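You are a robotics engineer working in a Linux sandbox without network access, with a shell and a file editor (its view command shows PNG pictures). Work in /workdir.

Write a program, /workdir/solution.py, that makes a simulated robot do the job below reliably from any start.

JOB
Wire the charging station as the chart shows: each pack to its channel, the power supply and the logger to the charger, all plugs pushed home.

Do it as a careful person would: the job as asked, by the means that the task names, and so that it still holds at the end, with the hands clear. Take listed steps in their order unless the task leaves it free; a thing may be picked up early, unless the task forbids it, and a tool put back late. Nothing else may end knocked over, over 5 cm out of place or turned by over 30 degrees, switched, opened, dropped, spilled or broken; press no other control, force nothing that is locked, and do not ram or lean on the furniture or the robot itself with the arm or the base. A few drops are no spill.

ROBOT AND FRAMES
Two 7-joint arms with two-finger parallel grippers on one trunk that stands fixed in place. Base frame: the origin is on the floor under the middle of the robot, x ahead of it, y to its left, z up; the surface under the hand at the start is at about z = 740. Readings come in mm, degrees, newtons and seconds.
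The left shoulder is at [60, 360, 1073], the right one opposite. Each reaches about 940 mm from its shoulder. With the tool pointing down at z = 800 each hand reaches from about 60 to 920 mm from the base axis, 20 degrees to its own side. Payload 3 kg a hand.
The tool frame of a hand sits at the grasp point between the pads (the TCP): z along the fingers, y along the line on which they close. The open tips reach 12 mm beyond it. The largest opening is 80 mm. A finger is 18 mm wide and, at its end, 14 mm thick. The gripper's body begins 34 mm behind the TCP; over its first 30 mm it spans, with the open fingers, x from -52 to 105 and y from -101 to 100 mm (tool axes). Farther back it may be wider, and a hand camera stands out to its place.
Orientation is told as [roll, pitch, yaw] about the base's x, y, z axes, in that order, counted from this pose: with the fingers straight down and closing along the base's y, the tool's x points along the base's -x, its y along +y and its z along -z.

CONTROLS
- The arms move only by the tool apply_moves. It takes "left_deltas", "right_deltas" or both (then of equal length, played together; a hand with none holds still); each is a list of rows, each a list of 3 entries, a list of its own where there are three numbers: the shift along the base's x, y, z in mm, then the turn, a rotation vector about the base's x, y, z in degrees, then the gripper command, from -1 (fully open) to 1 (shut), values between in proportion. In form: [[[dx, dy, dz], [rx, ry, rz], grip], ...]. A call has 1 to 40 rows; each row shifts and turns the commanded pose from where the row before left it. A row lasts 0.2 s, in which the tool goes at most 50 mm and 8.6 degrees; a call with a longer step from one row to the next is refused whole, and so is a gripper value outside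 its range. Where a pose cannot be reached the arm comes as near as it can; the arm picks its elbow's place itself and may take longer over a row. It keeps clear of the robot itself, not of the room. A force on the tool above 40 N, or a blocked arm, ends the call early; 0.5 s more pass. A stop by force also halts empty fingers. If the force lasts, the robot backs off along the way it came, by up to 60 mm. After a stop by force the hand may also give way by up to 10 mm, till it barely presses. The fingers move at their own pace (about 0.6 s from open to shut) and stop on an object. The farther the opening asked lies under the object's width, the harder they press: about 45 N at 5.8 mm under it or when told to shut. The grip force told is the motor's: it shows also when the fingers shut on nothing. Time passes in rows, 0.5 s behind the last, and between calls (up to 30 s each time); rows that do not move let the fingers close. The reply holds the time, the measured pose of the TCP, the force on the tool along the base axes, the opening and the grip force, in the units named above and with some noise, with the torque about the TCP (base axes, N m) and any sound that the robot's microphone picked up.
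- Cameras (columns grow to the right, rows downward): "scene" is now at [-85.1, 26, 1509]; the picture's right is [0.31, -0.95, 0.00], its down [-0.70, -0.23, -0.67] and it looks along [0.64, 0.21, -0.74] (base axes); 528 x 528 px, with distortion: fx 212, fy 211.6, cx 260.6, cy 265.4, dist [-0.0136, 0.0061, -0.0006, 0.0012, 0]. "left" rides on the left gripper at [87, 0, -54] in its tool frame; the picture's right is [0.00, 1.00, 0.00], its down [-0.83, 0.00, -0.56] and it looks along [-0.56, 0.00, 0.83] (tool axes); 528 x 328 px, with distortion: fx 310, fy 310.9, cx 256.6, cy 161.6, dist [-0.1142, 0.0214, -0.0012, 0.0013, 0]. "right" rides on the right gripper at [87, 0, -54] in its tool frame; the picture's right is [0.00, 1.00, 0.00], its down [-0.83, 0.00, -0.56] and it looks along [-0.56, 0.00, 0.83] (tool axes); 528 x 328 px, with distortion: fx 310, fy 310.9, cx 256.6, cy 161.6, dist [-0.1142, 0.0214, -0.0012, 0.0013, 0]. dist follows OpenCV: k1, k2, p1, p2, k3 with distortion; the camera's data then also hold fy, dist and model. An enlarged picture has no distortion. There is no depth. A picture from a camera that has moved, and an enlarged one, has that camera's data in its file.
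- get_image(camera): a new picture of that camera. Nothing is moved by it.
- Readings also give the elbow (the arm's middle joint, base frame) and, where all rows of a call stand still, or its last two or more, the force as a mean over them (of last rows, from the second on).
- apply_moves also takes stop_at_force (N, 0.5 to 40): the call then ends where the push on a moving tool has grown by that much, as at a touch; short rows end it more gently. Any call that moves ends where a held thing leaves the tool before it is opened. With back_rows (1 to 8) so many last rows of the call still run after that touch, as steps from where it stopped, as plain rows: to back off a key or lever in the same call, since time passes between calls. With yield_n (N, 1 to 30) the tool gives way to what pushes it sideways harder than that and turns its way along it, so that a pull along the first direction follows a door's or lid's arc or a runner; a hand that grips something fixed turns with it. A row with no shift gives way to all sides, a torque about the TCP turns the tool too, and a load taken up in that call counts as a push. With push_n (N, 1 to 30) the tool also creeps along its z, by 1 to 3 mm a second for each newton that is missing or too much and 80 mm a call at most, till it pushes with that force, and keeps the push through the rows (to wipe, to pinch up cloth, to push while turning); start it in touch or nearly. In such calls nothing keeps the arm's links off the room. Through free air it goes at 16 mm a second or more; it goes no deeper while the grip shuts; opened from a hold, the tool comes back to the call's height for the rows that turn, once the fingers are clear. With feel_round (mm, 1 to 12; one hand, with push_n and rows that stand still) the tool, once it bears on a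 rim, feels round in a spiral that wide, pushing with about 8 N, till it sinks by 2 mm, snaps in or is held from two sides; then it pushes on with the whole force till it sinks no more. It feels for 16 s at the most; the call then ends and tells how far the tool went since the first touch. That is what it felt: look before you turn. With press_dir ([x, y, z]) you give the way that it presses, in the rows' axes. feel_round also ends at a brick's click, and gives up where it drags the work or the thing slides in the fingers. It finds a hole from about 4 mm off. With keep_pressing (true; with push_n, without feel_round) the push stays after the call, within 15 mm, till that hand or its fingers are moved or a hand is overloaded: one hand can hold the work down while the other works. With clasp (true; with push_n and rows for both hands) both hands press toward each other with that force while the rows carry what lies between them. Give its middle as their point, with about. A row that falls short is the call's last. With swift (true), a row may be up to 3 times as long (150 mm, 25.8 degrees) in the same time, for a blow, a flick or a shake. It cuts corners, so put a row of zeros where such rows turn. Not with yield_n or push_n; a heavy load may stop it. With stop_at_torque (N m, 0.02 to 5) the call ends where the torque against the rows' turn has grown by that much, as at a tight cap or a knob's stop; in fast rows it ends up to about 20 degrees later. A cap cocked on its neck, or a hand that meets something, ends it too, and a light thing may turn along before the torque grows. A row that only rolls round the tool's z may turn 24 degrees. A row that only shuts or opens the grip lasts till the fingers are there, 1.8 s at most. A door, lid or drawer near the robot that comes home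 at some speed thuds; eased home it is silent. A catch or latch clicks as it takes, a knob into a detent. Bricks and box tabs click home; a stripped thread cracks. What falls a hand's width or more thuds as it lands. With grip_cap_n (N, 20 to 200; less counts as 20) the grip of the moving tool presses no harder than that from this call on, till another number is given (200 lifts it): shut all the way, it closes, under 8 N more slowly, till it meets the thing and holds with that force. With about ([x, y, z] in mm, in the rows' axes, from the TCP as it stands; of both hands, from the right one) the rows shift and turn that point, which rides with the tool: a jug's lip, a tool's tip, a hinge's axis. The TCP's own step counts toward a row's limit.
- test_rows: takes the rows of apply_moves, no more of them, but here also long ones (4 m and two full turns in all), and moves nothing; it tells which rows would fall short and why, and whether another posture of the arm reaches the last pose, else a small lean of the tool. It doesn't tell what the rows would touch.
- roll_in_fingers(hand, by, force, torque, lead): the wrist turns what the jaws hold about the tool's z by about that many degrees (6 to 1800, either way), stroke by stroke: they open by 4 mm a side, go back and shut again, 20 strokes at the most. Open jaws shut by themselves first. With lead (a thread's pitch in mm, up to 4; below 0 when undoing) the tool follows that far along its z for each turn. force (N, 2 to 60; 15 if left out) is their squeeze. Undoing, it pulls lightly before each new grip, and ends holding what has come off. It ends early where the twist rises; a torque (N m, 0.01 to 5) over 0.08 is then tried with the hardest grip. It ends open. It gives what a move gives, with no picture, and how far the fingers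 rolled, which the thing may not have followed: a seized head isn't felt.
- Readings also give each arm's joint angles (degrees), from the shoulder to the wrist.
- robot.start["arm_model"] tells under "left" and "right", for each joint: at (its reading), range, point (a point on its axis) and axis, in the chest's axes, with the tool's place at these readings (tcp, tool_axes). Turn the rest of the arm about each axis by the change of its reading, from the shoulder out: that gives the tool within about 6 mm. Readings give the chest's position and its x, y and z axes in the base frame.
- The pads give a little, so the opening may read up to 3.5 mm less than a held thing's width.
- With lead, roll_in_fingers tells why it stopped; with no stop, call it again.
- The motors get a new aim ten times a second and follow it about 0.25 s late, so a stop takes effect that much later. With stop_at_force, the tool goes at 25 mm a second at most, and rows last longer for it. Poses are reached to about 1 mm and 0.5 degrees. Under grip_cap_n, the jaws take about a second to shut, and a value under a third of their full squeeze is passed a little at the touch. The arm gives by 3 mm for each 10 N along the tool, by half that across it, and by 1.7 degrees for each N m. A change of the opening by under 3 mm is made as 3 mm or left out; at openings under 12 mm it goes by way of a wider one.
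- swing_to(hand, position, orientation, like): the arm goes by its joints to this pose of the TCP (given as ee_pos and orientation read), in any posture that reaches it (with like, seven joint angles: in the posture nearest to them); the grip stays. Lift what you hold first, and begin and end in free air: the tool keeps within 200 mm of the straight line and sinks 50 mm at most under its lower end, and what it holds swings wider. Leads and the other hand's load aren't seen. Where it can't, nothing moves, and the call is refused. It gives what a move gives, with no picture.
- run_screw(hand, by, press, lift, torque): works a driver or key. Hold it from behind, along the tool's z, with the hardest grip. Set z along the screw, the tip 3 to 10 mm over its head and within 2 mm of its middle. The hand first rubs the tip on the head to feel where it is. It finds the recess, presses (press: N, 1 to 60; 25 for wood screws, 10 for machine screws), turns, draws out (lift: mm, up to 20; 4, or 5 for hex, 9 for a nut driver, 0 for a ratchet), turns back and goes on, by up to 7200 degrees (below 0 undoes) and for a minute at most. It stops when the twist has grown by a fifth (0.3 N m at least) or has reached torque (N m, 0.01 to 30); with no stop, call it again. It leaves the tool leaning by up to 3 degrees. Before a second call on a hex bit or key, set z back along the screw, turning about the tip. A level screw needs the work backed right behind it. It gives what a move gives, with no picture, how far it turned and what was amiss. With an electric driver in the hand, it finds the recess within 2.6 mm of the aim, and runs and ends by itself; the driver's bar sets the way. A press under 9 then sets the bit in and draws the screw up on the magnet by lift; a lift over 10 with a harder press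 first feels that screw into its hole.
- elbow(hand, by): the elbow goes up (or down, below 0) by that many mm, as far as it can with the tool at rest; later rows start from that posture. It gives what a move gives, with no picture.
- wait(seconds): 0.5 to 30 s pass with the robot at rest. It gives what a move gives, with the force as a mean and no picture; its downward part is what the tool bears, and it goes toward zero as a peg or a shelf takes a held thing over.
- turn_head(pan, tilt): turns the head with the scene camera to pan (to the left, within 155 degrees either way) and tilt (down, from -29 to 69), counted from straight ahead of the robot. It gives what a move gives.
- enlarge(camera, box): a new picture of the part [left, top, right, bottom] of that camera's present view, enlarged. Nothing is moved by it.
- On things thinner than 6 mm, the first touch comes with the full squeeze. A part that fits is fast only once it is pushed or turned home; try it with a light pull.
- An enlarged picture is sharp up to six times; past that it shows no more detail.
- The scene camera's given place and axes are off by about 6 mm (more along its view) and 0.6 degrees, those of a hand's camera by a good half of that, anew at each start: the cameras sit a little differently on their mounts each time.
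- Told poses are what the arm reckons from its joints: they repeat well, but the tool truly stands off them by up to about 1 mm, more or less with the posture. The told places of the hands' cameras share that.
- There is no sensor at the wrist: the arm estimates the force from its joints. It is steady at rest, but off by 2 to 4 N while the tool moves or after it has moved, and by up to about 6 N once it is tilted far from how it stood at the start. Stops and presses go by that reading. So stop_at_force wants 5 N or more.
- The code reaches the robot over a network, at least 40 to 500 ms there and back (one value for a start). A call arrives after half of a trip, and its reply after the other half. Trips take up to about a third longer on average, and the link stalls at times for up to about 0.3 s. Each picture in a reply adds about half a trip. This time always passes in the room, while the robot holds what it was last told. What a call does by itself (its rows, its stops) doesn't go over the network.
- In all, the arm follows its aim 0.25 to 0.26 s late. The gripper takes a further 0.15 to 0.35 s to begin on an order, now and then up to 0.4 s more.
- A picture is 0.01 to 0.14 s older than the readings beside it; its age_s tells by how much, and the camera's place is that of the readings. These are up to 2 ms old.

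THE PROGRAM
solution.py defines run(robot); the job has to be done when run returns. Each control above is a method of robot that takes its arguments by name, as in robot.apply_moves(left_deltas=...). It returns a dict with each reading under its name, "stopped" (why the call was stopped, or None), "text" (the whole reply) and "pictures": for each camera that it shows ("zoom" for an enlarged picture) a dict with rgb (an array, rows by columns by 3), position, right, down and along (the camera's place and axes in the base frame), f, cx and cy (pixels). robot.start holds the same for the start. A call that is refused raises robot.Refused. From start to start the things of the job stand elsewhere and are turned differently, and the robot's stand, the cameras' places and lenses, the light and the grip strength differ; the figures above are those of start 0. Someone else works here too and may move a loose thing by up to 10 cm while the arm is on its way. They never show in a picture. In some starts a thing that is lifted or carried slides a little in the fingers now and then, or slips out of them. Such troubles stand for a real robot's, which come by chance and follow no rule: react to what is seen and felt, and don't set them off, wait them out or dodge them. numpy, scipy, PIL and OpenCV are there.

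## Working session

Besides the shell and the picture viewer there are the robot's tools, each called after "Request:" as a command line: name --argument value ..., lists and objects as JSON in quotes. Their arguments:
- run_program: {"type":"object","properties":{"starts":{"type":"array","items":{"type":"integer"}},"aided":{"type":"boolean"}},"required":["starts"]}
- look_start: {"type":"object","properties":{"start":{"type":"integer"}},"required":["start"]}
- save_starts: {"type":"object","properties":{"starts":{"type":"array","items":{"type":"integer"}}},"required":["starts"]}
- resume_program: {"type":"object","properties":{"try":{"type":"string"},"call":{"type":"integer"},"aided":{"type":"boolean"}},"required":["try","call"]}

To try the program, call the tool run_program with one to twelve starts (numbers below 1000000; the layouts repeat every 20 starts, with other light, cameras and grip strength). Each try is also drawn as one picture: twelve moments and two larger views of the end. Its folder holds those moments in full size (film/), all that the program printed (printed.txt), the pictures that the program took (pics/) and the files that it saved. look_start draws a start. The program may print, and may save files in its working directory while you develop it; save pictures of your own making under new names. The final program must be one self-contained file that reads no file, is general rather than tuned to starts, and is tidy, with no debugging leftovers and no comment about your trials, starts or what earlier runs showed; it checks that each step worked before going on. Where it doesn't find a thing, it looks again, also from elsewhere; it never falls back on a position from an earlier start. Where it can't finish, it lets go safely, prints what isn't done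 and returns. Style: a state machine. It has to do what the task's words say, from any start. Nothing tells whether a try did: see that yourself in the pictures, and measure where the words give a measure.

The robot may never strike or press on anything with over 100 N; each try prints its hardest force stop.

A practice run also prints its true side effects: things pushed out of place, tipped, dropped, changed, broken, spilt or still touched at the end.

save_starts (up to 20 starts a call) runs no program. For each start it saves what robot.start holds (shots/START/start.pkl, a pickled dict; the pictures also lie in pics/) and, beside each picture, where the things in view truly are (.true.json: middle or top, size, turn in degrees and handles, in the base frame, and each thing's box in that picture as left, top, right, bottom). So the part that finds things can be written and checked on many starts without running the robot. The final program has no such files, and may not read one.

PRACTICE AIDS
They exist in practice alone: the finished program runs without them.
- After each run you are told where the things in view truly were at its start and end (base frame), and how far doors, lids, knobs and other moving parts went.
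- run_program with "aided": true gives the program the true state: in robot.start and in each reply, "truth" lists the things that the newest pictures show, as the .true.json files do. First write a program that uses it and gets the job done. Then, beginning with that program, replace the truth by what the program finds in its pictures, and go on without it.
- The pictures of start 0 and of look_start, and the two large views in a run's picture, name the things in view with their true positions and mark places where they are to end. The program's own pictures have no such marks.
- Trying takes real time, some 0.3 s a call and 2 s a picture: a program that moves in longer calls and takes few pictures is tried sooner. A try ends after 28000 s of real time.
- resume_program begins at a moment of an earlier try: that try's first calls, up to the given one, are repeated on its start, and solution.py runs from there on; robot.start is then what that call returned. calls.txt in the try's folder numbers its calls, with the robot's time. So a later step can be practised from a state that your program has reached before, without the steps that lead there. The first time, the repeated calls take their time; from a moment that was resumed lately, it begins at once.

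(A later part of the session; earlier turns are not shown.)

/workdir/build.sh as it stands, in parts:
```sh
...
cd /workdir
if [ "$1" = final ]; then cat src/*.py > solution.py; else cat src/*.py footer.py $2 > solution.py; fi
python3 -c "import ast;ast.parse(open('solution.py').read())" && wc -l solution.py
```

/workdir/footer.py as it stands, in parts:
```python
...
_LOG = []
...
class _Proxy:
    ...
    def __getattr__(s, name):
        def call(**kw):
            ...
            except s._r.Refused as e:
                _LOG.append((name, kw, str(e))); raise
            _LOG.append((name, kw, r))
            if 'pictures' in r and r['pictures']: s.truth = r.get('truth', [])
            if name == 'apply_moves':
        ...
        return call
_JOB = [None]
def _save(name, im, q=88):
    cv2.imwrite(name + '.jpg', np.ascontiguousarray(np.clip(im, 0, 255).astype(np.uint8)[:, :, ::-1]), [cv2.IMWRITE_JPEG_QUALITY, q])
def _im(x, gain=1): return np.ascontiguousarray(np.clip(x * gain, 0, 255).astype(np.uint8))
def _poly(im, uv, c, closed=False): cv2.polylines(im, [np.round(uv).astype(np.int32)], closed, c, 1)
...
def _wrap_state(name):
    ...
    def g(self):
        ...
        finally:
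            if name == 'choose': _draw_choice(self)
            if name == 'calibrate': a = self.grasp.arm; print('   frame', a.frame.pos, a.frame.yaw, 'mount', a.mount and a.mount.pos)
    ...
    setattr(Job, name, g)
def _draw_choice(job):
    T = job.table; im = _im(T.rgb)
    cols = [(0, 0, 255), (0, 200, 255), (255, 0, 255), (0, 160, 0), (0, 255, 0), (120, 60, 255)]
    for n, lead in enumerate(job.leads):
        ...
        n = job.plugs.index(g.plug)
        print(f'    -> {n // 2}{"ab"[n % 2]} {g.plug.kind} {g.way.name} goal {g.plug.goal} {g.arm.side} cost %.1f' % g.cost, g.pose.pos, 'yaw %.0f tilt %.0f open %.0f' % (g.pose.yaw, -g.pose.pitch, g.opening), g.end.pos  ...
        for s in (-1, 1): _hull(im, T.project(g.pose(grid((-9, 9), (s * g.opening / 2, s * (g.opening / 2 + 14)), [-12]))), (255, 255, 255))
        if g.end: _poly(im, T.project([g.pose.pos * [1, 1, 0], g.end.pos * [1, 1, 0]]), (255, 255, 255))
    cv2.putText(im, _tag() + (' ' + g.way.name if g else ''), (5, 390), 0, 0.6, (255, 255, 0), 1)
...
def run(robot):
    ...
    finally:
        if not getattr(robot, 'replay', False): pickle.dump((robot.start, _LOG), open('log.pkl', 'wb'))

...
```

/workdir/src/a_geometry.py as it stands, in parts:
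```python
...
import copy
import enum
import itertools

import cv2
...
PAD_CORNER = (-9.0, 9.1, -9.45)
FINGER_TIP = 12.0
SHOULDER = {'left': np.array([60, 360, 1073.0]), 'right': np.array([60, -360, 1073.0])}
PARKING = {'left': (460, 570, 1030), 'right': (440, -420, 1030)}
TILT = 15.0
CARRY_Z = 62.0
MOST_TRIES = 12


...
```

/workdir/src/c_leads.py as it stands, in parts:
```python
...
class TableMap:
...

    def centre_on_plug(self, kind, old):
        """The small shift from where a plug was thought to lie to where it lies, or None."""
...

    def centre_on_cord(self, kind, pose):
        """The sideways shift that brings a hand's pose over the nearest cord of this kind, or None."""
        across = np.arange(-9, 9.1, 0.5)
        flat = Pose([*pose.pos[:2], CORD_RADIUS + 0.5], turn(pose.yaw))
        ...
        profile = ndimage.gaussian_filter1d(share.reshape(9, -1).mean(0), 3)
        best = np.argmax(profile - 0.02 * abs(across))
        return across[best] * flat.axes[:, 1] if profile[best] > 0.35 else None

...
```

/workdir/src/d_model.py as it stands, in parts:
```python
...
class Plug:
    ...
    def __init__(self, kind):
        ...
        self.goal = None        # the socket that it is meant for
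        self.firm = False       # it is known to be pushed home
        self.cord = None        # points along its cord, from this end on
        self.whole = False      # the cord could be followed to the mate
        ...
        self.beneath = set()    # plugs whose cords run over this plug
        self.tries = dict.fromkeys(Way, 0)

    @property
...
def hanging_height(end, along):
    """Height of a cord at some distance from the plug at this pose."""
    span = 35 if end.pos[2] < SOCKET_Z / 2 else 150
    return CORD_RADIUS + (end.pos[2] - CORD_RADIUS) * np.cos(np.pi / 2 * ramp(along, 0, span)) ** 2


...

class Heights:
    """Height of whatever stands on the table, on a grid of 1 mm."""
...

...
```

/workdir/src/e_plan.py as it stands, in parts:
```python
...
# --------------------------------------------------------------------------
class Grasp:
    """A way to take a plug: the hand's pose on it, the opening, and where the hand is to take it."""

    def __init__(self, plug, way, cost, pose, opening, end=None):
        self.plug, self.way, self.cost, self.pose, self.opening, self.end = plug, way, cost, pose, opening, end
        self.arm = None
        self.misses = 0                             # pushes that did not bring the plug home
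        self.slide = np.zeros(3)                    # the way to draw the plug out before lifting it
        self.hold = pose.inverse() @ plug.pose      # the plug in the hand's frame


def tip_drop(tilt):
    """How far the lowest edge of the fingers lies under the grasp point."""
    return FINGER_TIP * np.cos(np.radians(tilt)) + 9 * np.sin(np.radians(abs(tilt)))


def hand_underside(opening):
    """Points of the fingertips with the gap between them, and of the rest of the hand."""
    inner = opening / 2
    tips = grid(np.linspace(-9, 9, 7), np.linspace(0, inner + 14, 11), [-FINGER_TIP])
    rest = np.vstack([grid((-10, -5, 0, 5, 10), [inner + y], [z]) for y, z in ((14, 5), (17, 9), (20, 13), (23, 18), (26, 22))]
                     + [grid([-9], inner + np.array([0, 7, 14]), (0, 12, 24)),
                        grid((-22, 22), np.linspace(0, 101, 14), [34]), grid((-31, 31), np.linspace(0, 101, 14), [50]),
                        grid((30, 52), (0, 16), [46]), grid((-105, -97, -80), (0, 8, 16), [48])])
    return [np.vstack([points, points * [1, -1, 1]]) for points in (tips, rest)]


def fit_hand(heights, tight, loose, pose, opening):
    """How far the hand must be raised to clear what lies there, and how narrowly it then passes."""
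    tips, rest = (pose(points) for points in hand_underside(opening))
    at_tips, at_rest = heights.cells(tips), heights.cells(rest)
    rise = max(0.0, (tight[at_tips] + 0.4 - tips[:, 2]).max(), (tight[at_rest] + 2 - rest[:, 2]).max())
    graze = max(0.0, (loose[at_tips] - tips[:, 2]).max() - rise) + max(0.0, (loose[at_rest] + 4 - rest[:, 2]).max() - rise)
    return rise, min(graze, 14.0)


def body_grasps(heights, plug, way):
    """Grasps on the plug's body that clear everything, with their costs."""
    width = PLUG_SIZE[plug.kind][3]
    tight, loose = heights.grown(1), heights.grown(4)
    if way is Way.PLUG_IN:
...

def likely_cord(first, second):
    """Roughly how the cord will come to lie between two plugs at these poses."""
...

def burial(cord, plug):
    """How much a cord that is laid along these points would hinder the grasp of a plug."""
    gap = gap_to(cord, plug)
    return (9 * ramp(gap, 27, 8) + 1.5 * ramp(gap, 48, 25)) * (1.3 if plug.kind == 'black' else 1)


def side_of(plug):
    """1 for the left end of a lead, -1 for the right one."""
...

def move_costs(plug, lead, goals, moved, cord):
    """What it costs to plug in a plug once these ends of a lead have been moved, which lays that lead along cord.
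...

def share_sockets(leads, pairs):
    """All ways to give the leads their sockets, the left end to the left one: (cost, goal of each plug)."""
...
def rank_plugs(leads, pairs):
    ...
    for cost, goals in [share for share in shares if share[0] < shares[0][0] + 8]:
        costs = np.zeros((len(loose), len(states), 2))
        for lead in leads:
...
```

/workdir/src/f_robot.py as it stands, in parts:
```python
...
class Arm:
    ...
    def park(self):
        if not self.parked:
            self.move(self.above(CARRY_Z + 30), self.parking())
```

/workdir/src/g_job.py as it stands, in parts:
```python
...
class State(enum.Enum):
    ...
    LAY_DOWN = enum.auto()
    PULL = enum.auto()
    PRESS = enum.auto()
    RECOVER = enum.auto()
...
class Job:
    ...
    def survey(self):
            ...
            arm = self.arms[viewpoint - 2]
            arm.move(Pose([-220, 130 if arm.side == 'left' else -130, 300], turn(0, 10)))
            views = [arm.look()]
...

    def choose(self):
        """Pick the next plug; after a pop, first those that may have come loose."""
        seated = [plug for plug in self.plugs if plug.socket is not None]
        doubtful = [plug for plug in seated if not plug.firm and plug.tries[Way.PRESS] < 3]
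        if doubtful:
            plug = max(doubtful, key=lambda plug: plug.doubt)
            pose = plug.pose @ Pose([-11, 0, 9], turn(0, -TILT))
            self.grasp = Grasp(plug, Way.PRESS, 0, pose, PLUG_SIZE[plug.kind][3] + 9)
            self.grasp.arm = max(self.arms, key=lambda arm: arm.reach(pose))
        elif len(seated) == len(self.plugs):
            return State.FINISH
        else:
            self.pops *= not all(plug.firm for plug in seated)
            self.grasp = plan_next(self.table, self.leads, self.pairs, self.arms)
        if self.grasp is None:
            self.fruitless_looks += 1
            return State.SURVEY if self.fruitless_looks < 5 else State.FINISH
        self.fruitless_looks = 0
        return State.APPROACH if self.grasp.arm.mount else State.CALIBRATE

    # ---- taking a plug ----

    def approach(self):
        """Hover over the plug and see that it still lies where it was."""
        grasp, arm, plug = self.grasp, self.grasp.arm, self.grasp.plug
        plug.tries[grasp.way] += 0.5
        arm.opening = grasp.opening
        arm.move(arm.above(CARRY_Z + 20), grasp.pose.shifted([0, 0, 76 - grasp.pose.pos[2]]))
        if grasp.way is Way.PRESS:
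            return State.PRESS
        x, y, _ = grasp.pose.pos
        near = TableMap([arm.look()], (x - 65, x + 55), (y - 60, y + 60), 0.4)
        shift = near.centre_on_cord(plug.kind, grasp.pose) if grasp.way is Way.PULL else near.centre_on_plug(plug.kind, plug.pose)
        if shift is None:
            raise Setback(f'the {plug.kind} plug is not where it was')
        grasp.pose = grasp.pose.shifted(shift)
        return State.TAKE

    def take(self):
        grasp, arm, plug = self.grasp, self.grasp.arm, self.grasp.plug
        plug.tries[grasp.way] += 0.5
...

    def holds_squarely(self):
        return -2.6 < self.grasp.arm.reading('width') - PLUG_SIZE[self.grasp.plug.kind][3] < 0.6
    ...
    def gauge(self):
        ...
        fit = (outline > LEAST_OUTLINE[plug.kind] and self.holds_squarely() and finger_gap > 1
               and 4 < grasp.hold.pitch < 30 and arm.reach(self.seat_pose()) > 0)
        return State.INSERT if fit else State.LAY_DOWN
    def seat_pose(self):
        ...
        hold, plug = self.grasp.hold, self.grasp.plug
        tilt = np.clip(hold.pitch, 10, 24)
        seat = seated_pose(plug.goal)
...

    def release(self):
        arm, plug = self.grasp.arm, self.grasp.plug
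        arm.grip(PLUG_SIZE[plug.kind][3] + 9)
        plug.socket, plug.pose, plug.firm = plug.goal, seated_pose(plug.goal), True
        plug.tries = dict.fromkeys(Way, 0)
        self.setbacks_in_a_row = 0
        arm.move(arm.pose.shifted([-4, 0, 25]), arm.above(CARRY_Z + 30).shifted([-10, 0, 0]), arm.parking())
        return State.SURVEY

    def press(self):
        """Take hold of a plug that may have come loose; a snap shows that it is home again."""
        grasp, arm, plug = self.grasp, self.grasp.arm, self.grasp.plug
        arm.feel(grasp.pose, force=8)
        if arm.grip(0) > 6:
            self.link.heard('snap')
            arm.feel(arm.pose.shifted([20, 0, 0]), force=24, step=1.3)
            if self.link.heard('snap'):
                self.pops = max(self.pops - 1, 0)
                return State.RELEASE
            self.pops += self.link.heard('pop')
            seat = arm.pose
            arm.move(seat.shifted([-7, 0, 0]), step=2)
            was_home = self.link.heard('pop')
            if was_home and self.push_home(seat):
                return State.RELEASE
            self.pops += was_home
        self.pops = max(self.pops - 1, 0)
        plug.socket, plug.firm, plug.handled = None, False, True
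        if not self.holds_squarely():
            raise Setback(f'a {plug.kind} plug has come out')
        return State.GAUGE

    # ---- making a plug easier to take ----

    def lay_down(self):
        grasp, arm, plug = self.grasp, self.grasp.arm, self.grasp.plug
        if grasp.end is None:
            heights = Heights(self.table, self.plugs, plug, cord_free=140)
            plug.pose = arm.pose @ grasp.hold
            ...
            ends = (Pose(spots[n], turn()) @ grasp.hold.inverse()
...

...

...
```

View /workdir/tmp/m.png

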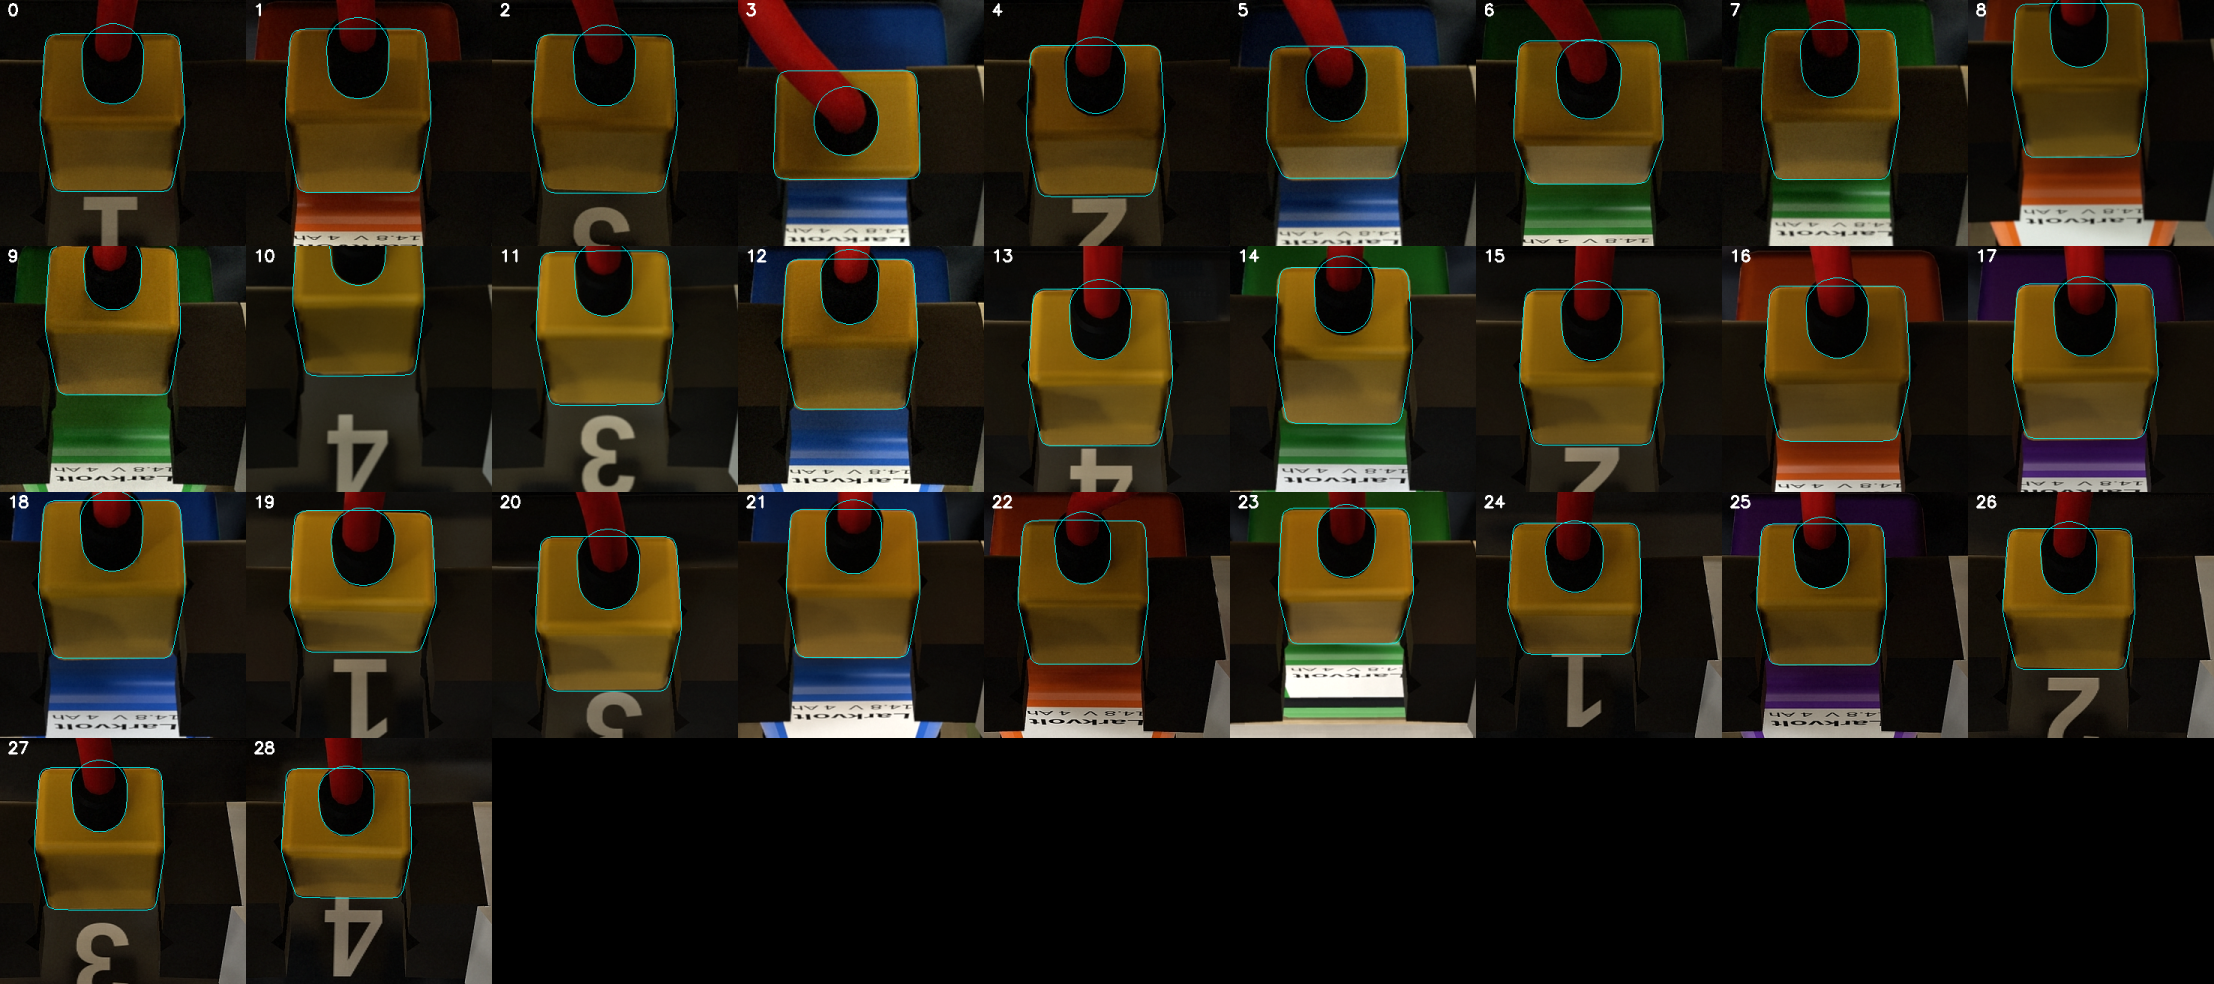

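```bash
cd /workdir; python3 - <<'E'
def sub(f,a,b):
    s=open(f).read(); assert s.count(a)==1,(f,a,s.count(a)); open(f,'w').write(s.replace(a,b))
def between(f,a,b,new):
    s=open(f).read(); i=s.index(a); j=s.index(b,i) if b else len(s); open(f,'w').write(s[:i]+new+s[j:])
f='src/d_model.py'
sub(f,"        self.tries = dict.fromkeys(Way, 0)\n","        self.tries = []         # grasps that were tried on it\n")
sub(f,"        self.firm = False       # it is known to be pushed home\n","        self.firm = False       # it has snapped in and is not suspected of having come out\n        self.pressed = False    # no lead was moved since it was last pushed home\n")
sub(f,"SOCKET_Z / 2 else 150","SOCKET_Z / 2 else 230")
between(f,"class Heights:",None,'''class Obstacles:
    """What is on the table around one plug: solid things as heights on a grid of 1 mm, cords as points."""
    CORNER = np.array([-400, -540])

    def __init__(self, table, plugs, around):
        self.z = np.zeros((560, 1080), np.float32)
        rows = [np.zeros((0, 5))]
        for plug in plugs:
            if plug.cord is not None:
                along = STRIDE * np.arange(len(plug.cord))
                ends = [(plug, along), (plug.mate, along[::-1])][:1 + plug.whole]
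                rows.append(np.c_[plug.cord, np.min([arc + 999 * (end.socket is None) for end, arc in ends], 0),
                                  np.min([arc + 999 * (end is not around) for end, arc in ends], 0)])
            if plug.seen and plug is not around:
                rear = PLUG_SIZE[plug.kind][0]
                self.add_solid(plug.pose(plug_corners(plug.kind)), plug.pose.pos[2] + PLUG_HEIGHT / 2)
                self.add_solid(plug.pose(grid((rear, rear - RELIEF), (-3, 3), [0])), plug.pose.pos[2] + 3.5)
        rows = np.vstack(rows)
        self.cords = rows[:, :3]
        self.play = rows[:, 3]      # length of cord to the nearest plug that sits in a socket
        self.own = rows[:, 4]       # length of cord to the plug itself
        for front, middle, half, top in STATION_BLOCKS:
            self.add_solid(grid((front, 150), (middle - half, middle + half), [0]), top)
        places = table.place(np.argwhere(table.bulky)[:, ::-1], 10.0)
        cells = self.cells(places[places[:, 1] < 0])
        self.z[cells] = np.maximum(self.z[cells], 30)
        self.tight, self.loose = (cv2.dilate(self.z, cv2.getStructuringElement(cv2.MORPH_ELLIPSE, (n, n))) for n in (3, 9))
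        taken = self.z > 0
        taken[self.cells(self.cords[self.own > 140])] = True
        self.room = distance_to(taken)

    def cells(self, points):
        index = np.round(points[..., :2] - self.CORNER).astype(int)
        return np.clip(index[..., 0], 0, len(self.z) - 1), np.clip(index[..., 1], 0, self.z.shape[1] - 1)

    def add_solid(self, corners, top):
        mask = np.zeros(self.z.shape, np.uint8)
        cv2.fillConvexPoly(mask, cv2.convexHull(np.stack(self.cells(corners)[::-1], -1).astype(np.int32)), 1)
        np.maximum(self.z, mask * np.float32(top), out=self.z)

    def clearance(self, pose, opening):
        """How far a hand must be raised to clear the solid things, and how narrowly it then passes them."""
        tips, rest = (pose(points) for points in hand_underside(opening))
        at_tips, at_rest = self.cells(tips), self.cells(rest)
        rise = max(0, (self.tight[at_tips] + 0.3 - tips[:, 2]).max(), (self.tight[at_rest] + 2 - rest[:, 2]).max())
        graze = (max(0, (self.loose[at_tips] - tips[:, 2]).max() - rise)
                 + max(0, (self.loose[at_rest] + 4 - rest[:, 2]).max() - rise))
        return rise, min(graze, 14.0)

    def cords_beside(self, pose, chosen):
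        """Sideways offset, height and play of the chosen cord points that lie abreast of the fingers."""
        x, y, z = ((self.cords - pose([0, 0, -FINGER_TIP]) * [1, 1, 0]) @ turn(pose.yaw)).T
        near = chosen & (x < 11.5) & (x > z * np.tan(np.radians(pose.pitch)) - 11.5) & (abs(y) < 60)
        return y[near], z[near], self.play[near]


@functools.lru_cache(None)
def hand_underside(opening):
    """Points of the fingertips with the gap between them, and of the rest of the hand."""
    inner = opening / 2
    tips = grid(np.linspace(-9, 9, 7), np.linspace(0, inner + FINGER, 11), [-FINGER_TIP])
    rest = np.vstack([grid((-10, -5, 0, 5, 10), [inner + y], [z]) for y, z in ((14, 5), (17, 9), (20, 13), (23, 18), (26, 22))]
                     + [grid([-9], inner + np.array([0, 7, 14]), (0, 12, 24)),
                        grid((-22, 22), np.linspace(0, 101, 14), [34]), grid((-31, 31), np.linspace(0, 101, 14), [50]),
                        grid((30, 52), (0, 16), [46]), grid((-105, -97, -80), (0, 8, 16), [48])])
    return [np.vstack([points, points * [1, -1, 1]]) for points in (tips, rest)]


''')
sub('src/a_geometry.py','import enum\n','import enum\nimport functools\n')
sub('src/a_geometry.py','FINGER_TIP = 12.0\n','FINGER_TIP, FINGER = 12.0, 14.0    # reach beyond the grasp point, thickness\n')
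sub('src/a_geometry.py','MOST_TRIES = 12\n','MOST_TRIES = 14\n')
f='src/e_plan.py'
between(f,"class Grasp:","def likely_cord",'''class Grasp:
    """A way to take a plug: the hand's pose on it, the opening, and where the hand is to take it."""

    def __init__(self, plug, way, cost, pose, opening, end=None):
        self.plug, self.way, self.pose, self.opening, self.end = plug, way, pose, opening, end
        self.arm = None
        self.hold = pose.inverse() @ plug.pose      # the plug in the hand's frame
        self.entry = None                           # offset at which the shut fingers come down between raised cords
        self.slide = None                           # the way to draw the plug out before lifting it
        self.misses = 0                             # pushes that did not bring the plug home
        self.cost = cost + sum(2.5 + 5 * self.likeness(old) for old in plug.tries if old.way is way)

    def likeness(self, other):
        return np.exp(-(norm(self.pose.pos - other.pose.pos) / 14) ** 2 - ((self.opening - other.opening) / 6) ** 2
                      - (wrap(self.pose.yaw - other.pose.yaw) / 25) ** 2)


def tip_drop(tilt):
    """How far the lowest edge of the fingers lies under the grasp point."""
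    return FINGER_TIP * np.cos(np.radians(tilt)) + 9 * np.sin(np.radians(abs(tilt)))


def body_grasps(obstacles, plug, way):
    """Grasps on the plug's body with their costs. Fingertips may stand on cords, but none may come between them."""
    width = PLUG_SIZE[plug.kind][3]
    if way is Way.PLUG_IN:
        options = grid((0, -8, 8, -16, 16, -24, 24), (TILT, 21, 10), (-8, -11), (6, 3, 10), (0, -2.5, 2.5))
    else:
        options = grid((0, -15, 15, -30, 30, 180, 165, 195), (5, TILT, 24), (-5, -11, 1, 7), (6, 3, 10), [0])
    x, y, z = plug.pose.inverse()(obstacles.cords[obstacles.own > 30]).T
    overhung = (((x > 0) & (x < 23) & (abs(y) < width / 2 + 4) & (z > 4)).any()
                or obstacles.loose[obstacles.cells(plug.pose(grid((5, 11, 17), (-6, 0, 6), [0])))].max() > PLUG_HEIGHT + 1)
    grasps = []
    for askew, tilt, along, slack, across in options:
        skew = np.radians(abs(wrap(2 * askew) / 2))
        opening = round(width / np.cos(skew) + 18 * np.tan(skew) + 2 * (slack + abs(across)))
        pose = Pose([*plug.pose([along, across, 0])[:2], tip_drop(tilt) + 1.0], turn(wrap(plug.pose.yaw + askew), -tilt))
        y, z, play = obstacles.cords_beside(pose, obstacles.own > 14)
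        beyond = abs(y) - opening / 2
        nearest_raised, nearest = beyond[z > 6].min(initial=99), beyond.min(initial=99)
        least_play = play[(z > 6) & (beyond < FINGER + 1)].min(initial=999)
        if nearest_raised < 2 or least_play < 25 or abs(pose.yaw) > 115:
            continue
        rise, graze = obstacles.clearance(pose, opening)
        rise = max(rise, 3.3 * (nearest < FINGER + 2))
        highest = 5.3 - 9 * np.sin(np.radians(tilt)) - 1 if plug.kind == 'black' else 4.2
        if rise <= highest:
            cost = (2 * rise / highest + 0.25 * graze + np.interp(nearest_raised, (2, 7, 14, 22), (8, 4, 2.5, 0))
                    + 4 * ramp(least_play, 70, 25) + ramp(nearest, 21, 16) + 14 * skew ** 2 + 0.2 * abs(slack - 6)
                    + 0.15 * abs(across) + 0.08 * abs(tilt - options[0, 1]) + 0.12 * abs(along - options[0, 2])
                    + 3 * bool(plug.beneath))
            grasp = Grasp(plug, way, cost, pose.shifted([0, 0, rise]), opening)
            square = Pose(plug.pose([along, 0, grasp.pose.pos[2] - PLUG_HEIGHT / 2]),
                          turn(plug.pose.yaw + 180 * round(askew / 180), -tilt))
            grasp.hold = square.inverse() @ plug.pose
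            if overhung and along < 0:
                grasp.slide = -32 * plug.pose.axes[:, 0]
            grasps.append(grasp)
    return grasps


def spot_costs(obstacles, plug, places):
    """How bad each place would be for this plug to lie in."""
    x, y = places[..., 0], places[..., 1]
    return (np.interp(obstacles.room[obstacles.cells(places)], (0, 12, 20, 34), (16, 12, 4, 0))
            + 0.15 * np.maximum(x + 75, 0) + 0.05 * np.maximum(-190 - x, 0) + 0.2 * np.maximum(abs(y) - 335, 0)
            + 0.006 * abs(y - SOCKET_Y[plug.goal]) + 0.01 * norm(places - plug.pose.pos)
            + 0.03 * np.maximum(norm(places - plug.mate.tail) - 220, 0))


def best_pull(obstacles, plug, i):
    """The best way to draw a plug into the open by point i of its cord: (cost, shift of the hand)."""
    cord = plug.cord
    ahead = cord[i - 2] - cord[i + 2]
    heading = np.degrees(np.arctan2(ahead[1], ahead[0]))
    pulls = np.array([length * turn(direction)[:, 0] for length in (40, 60, 80, 105)
                      for direction in (heading + 180, heading + 155, heading + 205, 180, 150, 210, 115, 245)])
    chain = np.repeat(np.vstack([cord[i::-max(2, i // 8)], plug.pose.pos])[None], len(pulls), 0)
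    links = norm(np.diff(chain[0], axis=0))
    raised = obstacles.cords[(obstacles.cords[:, 2] > 9) & (obstacles.play < 999), :2]
    gaps = np.full(len(pulls), 99.0)
    for share in np.linspace(0.125, 1, 8):
        chain[:, 0] = cord[i] + share * pulls
        for n, link in enumerate(links):
            toward = chain[:, n + 1] - chain[:, n]
            chain[:, n + 1] = chain[:, n] + toward * (link / norm(toward))[:, None]
        gaps = np.minimum(gaps, norm(chain[:, :1, :2] - raised).min(1, initial=99) + np.maximum(25 - share * norm(pulls), 0))
    nose, (x, y, _) = chain[:, -1] - chain[:, -2], chain[:, 0].T
    strain = norm(chain[:, 0] - plug.mate.tail) - (CORD_LENGTH - STRIDE * i - 30)
    costs = (spot_costs(obstacles, plug, chain[:, -1]) + 2 * np.arctan2(nose[:, 1], nose[:, 0]) ** 2 + 7 * ramp(gaps, 14, 3)
             + 0.2 * np.maximum(TABLE_FRONT + 40 - x, 0) + 0.3 * np.maximum(x + 70, 0) + 0.2 * np.maximum(abs(y) - 350, 0)
             + np.maximum(strain, 0) * (0.1 if plug.mate.socket is None else 1))
    return costs.min(), pulls[costs.argmin()]


def find_entry(y, play, opening):
    """Where shut fingers can come down between raised cords and push them aside: (cost, sideways offset)."""
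    offsets = np.arange(-26.0, 27, 2)[:, None]
    gap = abs(y - offsets).min(1) - FINGER - CORD_RADIUS
    push = np.maximum(opening / 2 + FINGER + CORD_RADIUS - y * np.sign(y - offsets), 0)
    costs = 1 + 0.04 * abs(offsets[:, 0]) + 0.5 * np.maximum(6 - gap, 0) + 0.12 * push.max(1)
    costs[(gap < -1) | (push > 0.45 * play).any(1)] = np.inf
    return costs.min(), offsets[costs.argmin(), 0]


def cord_grasps(obstacles, plug):
    """Grasps on the cord behind the plug, each with the pull that brings the plug into the open."""
    cord, grasps = plug.cord, []
    for i in range(2, min(len(cord) - 3, 62), 2):
        if cord[i, 2] > 9:
            continue
        ahead = cord[i - 2] - cord[i + 2]
        heading = np.degrees(np.arctan2(ahead[1], ahead[0]))
        pull_cost, pull = best_pull(obstacles, plug, i)
        for askew, tilt, (opening, across) in itertools.product(
                (0, -15, 15), (0, 12), ((13, 0), (12, -3), (12, 3), (26, -8), (26, 8))):
            axes = turn(wrap(2 * (heading + askew)) / 2, -tilt)
            opening += round(0.3 * abs(askew))
            pose = Pose([*cord[i, :2], tip_drop(tilt) + 0.4] + across * axes[:, 1], axes)
            y, z, play = obstacles.cords_beside(pose, abs(obstacles.own - STRIDE * i) > 24)
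            beyond, low = abs(y) - opening / 2, z < 10
            along = low & (beyond < -2.5)
            overlap = FINGER + CORD_RADIUS - beyond[low & ~along].min(initial=99)
            if overlap > 2.5 or (play[along] < 999).any():
                continue
            rise, graze = obstacles.clearance(pose, opening)
            cost = (7 + 0.6 * pull_cost + 0.25 * graze + np.interp(overlap, (-5, 0, 2.5), (0, 2, 6)) + 3 * along.any()
                    + 0.05 * abs(askew) + 0.05 * tilt + 0.3 * abs(across) + 0.012 * STRIDE * i + 99 * rise)
            entry = None
            if (beyond[~low] < FINGER + 4).any():
                entry_cost, offset = find_entry(y[~low], play[~low], opening)
                entry = offset * axes[:, 1]
                cost += entry_cost + 99 * obstacles.clearance(pose.shifted(entry + [0, 0, 5]), 0)[0]
            if cost < 40:
                end = Pose(pose.pos + pull, turn(pose.yaw - np.clip(pose.yaw / 2, -15, 15), -tilt))
                grasps.append(Grasp(plug, Way.PULL, cost, pose, opening, end))
                grasps[-1].entry, grasps[-1].across = entry, across
    return grasps


def choose_arm(grasps, arms, goal_of):
    """The cheapest of the grasps that an arm can reach, both on the table and at its goal."""
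    best = None
    for grasp in sorted(grasps, key=lambda grasp: grasp.cost):
        if best and grasp.cost > best.cost:
            break
        poses = (grasp.pose, goal_of(grasp))
        margin, arm = max(((min(arm.reach(pose) for pose in poses), arm) for arm in arms), key=lambda pair: pair[0])
        grasp.cost += 0.04 * max(35 - margin, 0)
        if margin > 5 and (best is None or grasp.cost < best.cost):
            grasp.arm, best = arm, grasp
    return best


def find_spot(obstacles, plug, arm, arms):
    """The best place within this arm's reach to lay a plug down for the next grasp: (cost, place)."""
    spots = grid(range(-210, -59, 10), range(-340, 341, 10), [PLUG_HEIGHT / 2])
    costs = spot_costs(obstacles, plug, spots)
    upright = Pose([-8, 0, 9], turn(0, -TILT))
    inserter = max(arms, key=lambda other: other.reach(seated_pose(plug.goal) @ upright))
    n = next((n for n in np.argsort(costs) if min(a.reach(upright.shifted(spots[n])) for a in (arm, inserter)) > 30), 0)
    return costs[n], spots[n]


def plan_grasp(table, plugs, plug, arms):
    """The best way to bring this plug nearer to its socket, or None."""
    obstacles = Obstacles(table, plugs, plug)
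    seat = seated_pose(plug.goal)
    plans = [choose_arm(body_grasps(obstacles, plug, Way.PLUG_IN), arms, lambda grasp: seat @ grasp.hold.inverse())]
    if plans[0] is None or plans[0].cost > 7:
        shifts = body_grasps(obstacles, plug, Way.SHIFT)
        for arm in arms:
            cost, spot = find_spot(obstacles, plug, arm, arms)
            options = [copy.copy(grasp) for grasp in shifts]
            for grasp in options:
                backward = grasp.hold.axes[0, 0] < 0
                grasp.end = Pose(spot, turn(np.copysign(70, plug.pose.yaw) * backward)) @ grasp.hold.inverse()
                grasp.cost += 7 + 0.6 * cost + 4 * backward
            plans.append(choose_arm(options, [arm], lambda grasp: grasp.end))
        plans.append(choose_arm(cord_grasps(obstacles, plug), arms, lambda grasp: grasp.end))
    return min(filter(None, plans), key=lambda plan: plan.cost, default=None)


''')
between(f,"def burial(","def side_of",'''def burial(cord, plug):
    """How much a raised cord along these points hinders the grasp of a plug; more so close to the sockets."""
    gap = gap_to(cord, plug) - 16 * ramp(plug.pose.pos[0], -70, -35)
    return np.interp(gap, (6, 17, 30, 48), (11, 6, 1.2, 0))


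''')
between(f,"def move_costs(","def share_sockets",'''def move_cost(plug, lead, goals, moved, cord):
    """What a lead adds to the cost of plugging in a plug, once these of its ends were moved and it lies along cord."""
    socket_y = SOCKET_Y[goals[plug]]
    if plug in lead:
        if moved or plug.mate.socket is not None:
            return burial(cord[:20] if lead[1] is plug else cord[40:], plug)
        apart = (socket_y - plug.mate.pose.pos[1]) * side_of(plug)
        return 9 * ramp(apart, 25, -15) + 0.02 * max(apart - 200, 0)
    loose = [end for end in lead if end.socket is None and end not in moved]
    if moved:
        crossed = plug.cord is not None and norm(cord[:, None, :2] - plug.cord[:, :2]).min() < 8
        hindrance = burial(cord, plug)
    else:
        crossed = max(plug.under.get(end, 0) for end in lead)
        cords = [end.cord for end in lead if end.cord is not None] or [cord]
        hindrance = max(9 * bool(plug.beneath & set(lead)), burial(np.vstack(cords), plug) * (0.3 if len(loose) == 2 else 1))
    hindrance += sum(5 * ramp(norm(end.pose.pos - plug.pose.pos), 38, 22) for end in loose)
    middle = (socket_y + SOCKET_Y[goals[plug.mate]]) / 2
    parting = abs(sum(SOCKET_Y[goals[end]] for end in lead) / 2 - middle)
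    travel = 0.15 + 0.85 * ramp(abs(socket_y - plug.pose.pos[1]), 20, 200)
    first, last = sorted(((plug.pose.pos[1] + plug.mate.pose.pos[1]) / 2, middle))
    ploughed = ramp(min(last, cord[:, 1].max()) - max(first, cord[:, 1].min()), -20, 60)
    return (hindrance + crossed * travel * (0.5 + 3.5 * len(loose) + 9 * ramp(parting, 150, 320))
            + 1.2 * ploughed * len(loose) + 1.2 * (len(loose) == 1))


''')
between(f,"        costs = np.zeros((len(loose), len(states), 2))",None,'''        costs = np.zeros((len(loose), len(states)))
        for lead in leads:
            ends = [end for end in lead if end in bits]
            for moved in itertools.chain.from_iterable(itertools.combinations(ends, n) for n in range(3)):
                cord = future_cord(lead, goals, moved)
                then = states & sum(bits[end] for end in ends) == sum(bits[end] for end in moved)
                costs[:, then] += np.array([move_cost(plug, lead, goals, moved, cord) for plug in loose])[:, None]
        steps = np.array([np.where(states & bits[plug], np.inf, row) for plug, row in zip(loose, costs)])
        after = np.array([states | bits[plug] for plug in loose])
        rest = np.zeros(len(states))
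        for _ in loose:
            rest[:-1] = (steps + rest[after]).min(0)[:-1]
        for plug, step in zip(loose, costs[:, 0]):
            total = cost + step + rest[bits[plug]]
            if plug not in options or total < options[plug][0]:
                options[plug] = total, goals
    return sorted(((total, plug, goals) for plug, (total, goals) in options.items()), key=lambda option: option[0])


def plan_next(table, leads, pairs, arms):
    """The grasp that serves the whole job best, or None."""
    plugs = [plug for lead in leads for plug in lead]
    least, best = np.inf, None
    for total, plug, goals in rank_plugs([lead for lead in leads if all(end.pose for end in lead)], pairs):
        total += 0.7 * len(plug.tries)
        if total < least and plug.seen and len(plug.tries) < MOST_TRIES:
            plug.goal = goals[plug]
            grasp = plan_grasp(table, plugs, plug, arms)
            if grasp and total + 0.3 * grasp.cost < least:
                least, best, mate_goal = total + 0.3 * grasp.cost, grasp, goals[plug.mate]
    if best:
        best.plug.mate.goal = mate_goal
    return best


''')
sub(f,"        self.entry = None ","        self.across = 0.0                           # how far the hand is set beside a cord\n        self.entry = None ")
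f='src/c_leads.py'
between(f,"    def centre_on_plug(","    def centre_on_cord",'''    def refit_plug(self, kind, old):
        """The pose of a plug that lies about where it was thought to, or None."""
        starts = [*old.pos[:2], old.yaw] + grid(*[range(-9, 10, 3)] * 2, (-15, 0, 15))
        pose, quality = self.fit_plug(kind, self.fields(kind, 2.0), 2.0, starts)
        return pose if quality > 0.3 and norm(pose.pos - old.pos) < 9 and abs(wrap(pose.yaw - old.yaw)) < 20 else None

''')
sub(f,"across = np.arange(-9, 9.1, 0.5)","across = np.arange(-7, 7.1, 0.5)")
sub(f,"profile - 0.02 * abs(across)","profile - 0.04 * abs(across)")
f='src/g_job.py'
between(f,"    def choose(self):","    def holds_squarely",'''    def choose(self):
        """Pick the next plug: one that may have come out, else a loose one, else one to press once more."""
        seated = [plug for plug in self.plugs if plug.socket is not None]
        to_press = [plug for plug in seated if len(plug.tries) < 3
                    and (not plug.firm or len(seated) == len(self.plugs) and not plug.pressed)]
        if to_press:
            plug = max(to_press, key=lambda plug: plug.socket - 12 if plug.firm else plug.doubt)
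            pose = plug.pose @ Pose([-11, 0, 9], turn(0, -TILT))
            self.grasp = Grasp(plug, Way.PRESS, 0, pose, PLUG_SIZE[plug.kind][3] + 8)
            self.grasp.arm = max(self.arms, key=lambda arm: min(arm.reach(pose), 40) + (not arm.parked))
        elif len(seated) == len(self.plugs):
            return State.FINISH
        else:
            self.pops *= not all(plug.firm for plug in seated)
            self.grasp = plan_next(self.table, self.leads, self.pairs, self.arms)
        if self.grasp is None:
            self.fruitless_looks += 1
            return State.SURVEY if self.fruitless_looks < 5 else State.FINISH
        self.fruitless_looks = 0
        self.grasp.plug.tries.append(self.grasp)
        for arm in self.arms:
            if arm is not self.grasp.arm:
                arm.park()
        return State.APPROACH if self.grasp.arm.mount else State.CALIBRATE

    # ---- taking a plug ----

    def approach(self):
        """Hover over the plug and see that it still lies where it was."""
        grasp, arm, plug = self.grasp, self.grasp.arm, self.grasp.plug
        arm.opening = grasp.opening
        arm.move(arm.above(HOVER_Z), grasp.pose.shifted([0, 0, HOVER_Z - grasp.pose.pos[2]]))
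        if grasp.way is Way.PRESS:
            return State.PRESS
        x, y, _ = grasp.pose.pos
        near = TableMap([arm.look()], (x - 65, x + 55), (y - 60, y + 60), 0.4)
        if grasp.way is Way.PULL:
            shift = near.centre_on_cord(plug.kind, grasp.pose.shifted(-grasp.across * grasp.pose.axes[:, 1]))
            if shift is None:
                raise Setback(f'the cord of the {plug.kind} plug is not where it was')
            grasp.pose = grasp.pose.shifted(shift)
            return State.PINCH
        pose = near.refit_plug(plug.kind, plug.pose)
        if pose is None:
            raise Setback(f'the {plug.kind} plug is not where it was')
        grasp.pose = pose @ plug.pose.inverse() @ grasp.pose
        return State.TAKE

    def shut_on(self, width):
        """Shut the fingers, and make sure that they are down and hold one thing of about this width."""
        grasp, arm, plug = self.grasp, self.grasp.arm, self.grasp.plug
        for other in self.plugs:
            other.pressed = False
        plug.handled = plug.mate.handled = True
        if arm.pose.pos[2] > grasp.pose.pos[2] + 5:
            raise Setback(f'something is in the way of the {plug.kind} plug')
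        if not 1 < arm.grip(0) < width + 1.2:
            raise Setback(f'the fingers did not get a clean hold of the {plug.kind} lead')

    def take(self):
        grasp, arm = self.grasp, self.grasp.arm
        if arm.feel(grasp.pose.shifted([0, 0, 45]), grasp.pose, force=8):
            arm.play(arm.rows([arm.pose.shifted([0, 0, 0.8])], 1))
        grasp.hold = grasp.hold.shifted((grasp.pose.pos - arm.pose.pos)[2] * grasp.pose.axes[2])
        self.shut_on(PLUG_SIZE[grasp.plug.kind][3])
        if grasp.slide is not None:
            arm.feel(arm.pose.shifted([0, 0, 4]), arm.pose.shifted(grasp.slide + [0, 0, 4]), force=10)
        return State.GAUGE if grasp.way is Way.PLUG_IN and self.holds_squarely() else State.LAY_DOWN

''')
sub(f,"4 < grasp.hold.pitch < 30","4 < grasp.hold.pitch < 35")
sub(f,"np.clip(hold.pitch, 10, 24)","np.clip(hold.pitch, 10, 30)")
between(f,"    def release(self):","    # ---- trouble, and the end",'''    def release(self):
        arm, plug = self.grasp.arm, self.grasp.plug
        arm.grip(PLUG_SIZE[plug.kind][3] + 8)
        plug.socket, plug.pose, plug.tries = plug.goal, seated_pose(plug.goal), []
        only_pressed, plug.firm, plug.pressed = plug.firm, True, True
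        self.setbacks_in_a_row = 0
        arm.move(arm.pose.shifted([-2, 0, 25]), arm.above(HOVER_Z).shifted([-4, 0, 0]))
        return State.CHOOSE if only_pressed and not all(other.pressed for other in self.plugs) else State.SURVEY

    def press(self):
        """Push a plug home once more. One that may have come out has to snap in to be trusted."""
        grasp, arm, plug = self.grasp, self.grasp.arm, self.grasp.plug
        arm.feel(grasp.pose, force=8)
        arm.grip(0)
        if self.holds_squarely():
            self.link.heard('snap')
            arm.feel(arm.pose.shifted([16, 0, 0]), force=20, step=1.5)
            if plug.firm or self.link.heard('snap'):
                self.pops = max(self.pops - (not plug.firm), 0)
                return State.RELEASE
            self.pops += self.link.heard('pop')
            seat = arm.pose
            arm.move(seat.shifted([-8, 0, 0]), step=2)
            was_home = self.link.heard('pop')
            if was_home and self.push_home(seat):
                return State.RELEASE
            self.pops += was_home
        elif arm.reading('width') > 6:
            raise Setback(f'the fingers did not get a clean hold of a {plug.kind} plug')
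        self.pops = max(self.pops - 1, 0)
        plug.socket, plug.firm, plug.handled = None, False, True
        if not self.holds_squarely():
            raise Setback(f'a {plug.kind} plug has come out')
        return State.GAUGE

    # ---- making a plug easier to take ----

    def lay_down(self):
        grasp, arm, plug = self.grasp, self.grasp.arm, self.grasp.plug
        if grasp.end is None:
            plug.pose = arm.pose @ grasp.hold
            _, spot = find_spot(Obstacles(self.table, self.plugs, plug), plug, arm, self.arms)
            grasp.end = Pose(spot, turn(0, max(grasp.hold.pitch - 24, 0))) @ grasp.hold.inverse()
        end = grasp.end.shifted([0, 0, max(tip_drop(grasp.end.pitch) - grasp.end.pos[2], 0) + 1.5])
        self.carry(end.shifted([0, 0, CARRY_Z - end.pos[2]]))
        arm.feel(end, force=8)
        plug.pose = arm.pose @ grasp.hold
        arm.grip(arm.reading('width') + 10)
        return State.SURVEY

    def pinch(self):
        """Take the cord behind a plug; shut fingers first push raised cords aside."""
        grasp, arm = self.grasp, self.grasp.arm
        low = grasp.pose.shifted([0, 0, 5])
        if grasp.entry is None:
            arm.feel(low.shifted([0, 0, 40]), low, force=8)
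        else:
            arm.grip(0)
            entry = low.shifted(grasp.entry)
            if arm.feel(entry.shifted([0, 0, 45]), entry, entry, low, force=8):
                raise Setback('the fingers did not get down between the cords')
            arm.grip(grasp.opening)
        arm.feel(grasp.pose.shifted([0, 0, -5]), force=6, step=1)
        self.shut_on(4 * CORD_RADIUS)
        return State.PULL

    def pull(self):
        """Draw the cord along, slowly and gently enough to leave the other plugs in their sockets."""
        grasp, arm, plug = self.grasp, self.grasp.arm, self.grasp.plug
        arm.play(arm.rows([arm.pose.shifted([0, 0, 3])], 2))
        arm.feel(arm.pose.shifted([0, 0, 5]), grasp.end.shifted([0, 0, 8]), force=6, step=1.6)
        plug.pose = plug.pose.shifted((arm.pose.pos - grasp.pose.pos) * [1, 1, 0])
        arm.grip(13)
        return State.SURVEY

''')
sub(f,"    PULL = enum.auto()\n","    PINCH = enum.auto()\n    PULL = enum.auto()\n")
sub(f,"            arm.move(Pose([-220, 130","            arm.move(Pose([-220, 130")
sub('src/a_geometry.py','CARRY_Z = 62.0\n','CARRY_Z, HOVER_Z = 62.0, 76.0\n')
sub('src/f_robot.py',"            self.move(self.above(CARRY_Z + 30), self.parking())\n","            self.play(self.rows([self.above(HOVER_Z + 15), self.parking()], 45))\n            if not self.parked:\n                self.move(self.parking())\n")
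f='footer.py'
sub(f,"'SLIDE' * bool(g.slide.any()))","'SLIDE' * (g.slide is not None), 'ENTRY %s' % g.entry if g.entry is not None else '')")
sub(f,"        if g.end: _poly(","        if g.entry is not None: _hull(im, T.project(g.pose.shifted(g.entry)(grid((-9, 9), (-14, 14), [-12]))), (255, 255, 0))\n        if g.end: _poly(")
sub(f,"    T = job.table; im = _im(T.rgb)\n","""    T = job.table; im = _im(T.rgb); g = job.grasp
    if g and g.way is Way.PRESS and g.plug.firm: return print(f'    -> - {g.plug.kind} SECURE goal {g.plug.goal} {g.arm.side} cost 0')
    _STATES[job.link.robot.n] = dict(plugs=[dict(kind=p.kind, pose=_pp(p.pose), seen=p.seen, socket=p.socket, goal=p.goal, whole=p.whole, handled=p.handled) for p in job.plugs], frame=_pp(job.frame), mount=_pp(job.mount), arms=[(_pp(a.frame), _pp(a.mount)) for a in job.arms], cam=T.camera.pos)
""")
sub(f,"_JOB = [None]\n","_JOB = [None]\n_STATES = {}\ndef _pp(p): return p and (p.pos, p.axes)\n")
sub(f,"if not getattr(robot, 'replay', False): pickle.dump((robot.start, _LOG), open('log.pkl', 'wb'))","pickle.dump(_STATES, open('states.pkl', 'wb'))")
s=open(f).read().replace("_LOG.append((name, kw, str(e))); raise","print('   REFUSED', e); raise").replace("            _LOG.append((name, kw, r))\n","").replace("def _draw_choice(job):","def _draw_choice(job):\n    if job.table is None: return")
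s=s.replace("            if name == 'choose': _draw_choice(self)","            if name == 'choose': _draw_choice(self)")
open(f,'w').write(s)
E
./build.sh dev; python3 t6.py $(seq 20 39) | head -3; grep -- '->\|rank' tmp/o/log.txt | cut -c1-110
```

```text
1726 solution.py
    rank 0a>4:63.2 4a>0:63.9 3a>9:66.3 4b>3:70.5 0b>1:71.1 1b>4:72.6
    -> 4a black PLUG_IN goal 0 left cost 0.3 [-46.3  20.2  14.9] yaw 14 tilt 15 open 27   Traceback (most recent call last):
  File "/workdir/t6.py", line 18, in <module>
    job.choose(); print('   time %.1f %.1f'%(t1-t,time.time()-t1), [p.goal for p in job.plugs])
    ~~~~~~~~~~^^
  File "/workdir/solution.py", line 1656, in g
    try: return f(self)
                ~^^^^^^
  File "/workdir/solution.py", line 1397, in choose
    arm.park()
    ~~~~~~~~^^
  File "/workdir/solution.py", line 1209, in park
    if not self.parked:
           ^^^^^^^^^^^
  File "/workdir/solution.py", line 1206, in parked
    return norm(self.told_pose.pos - PARKING[self.side]) < 15
                ^^^^^^^^^^^^^^
  File "/workdir/solution.py", line 1146, in told_pose
    return Pose(self.reading('ee_pos'), turn(*self.reading('orientation')[::-1]))
                ~~~~~~~~~~~~^^^^^^^^^^
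  File "/workdir/solution.py", line 1142, in reading
    return self.link.readings[f'{self.side}_{name}']
           ~~~~~~~~~~~~~~~~~~^^^^^^^^^^^^^^^^^^^^^^^
KeyError: 'right_ee_pos'
```

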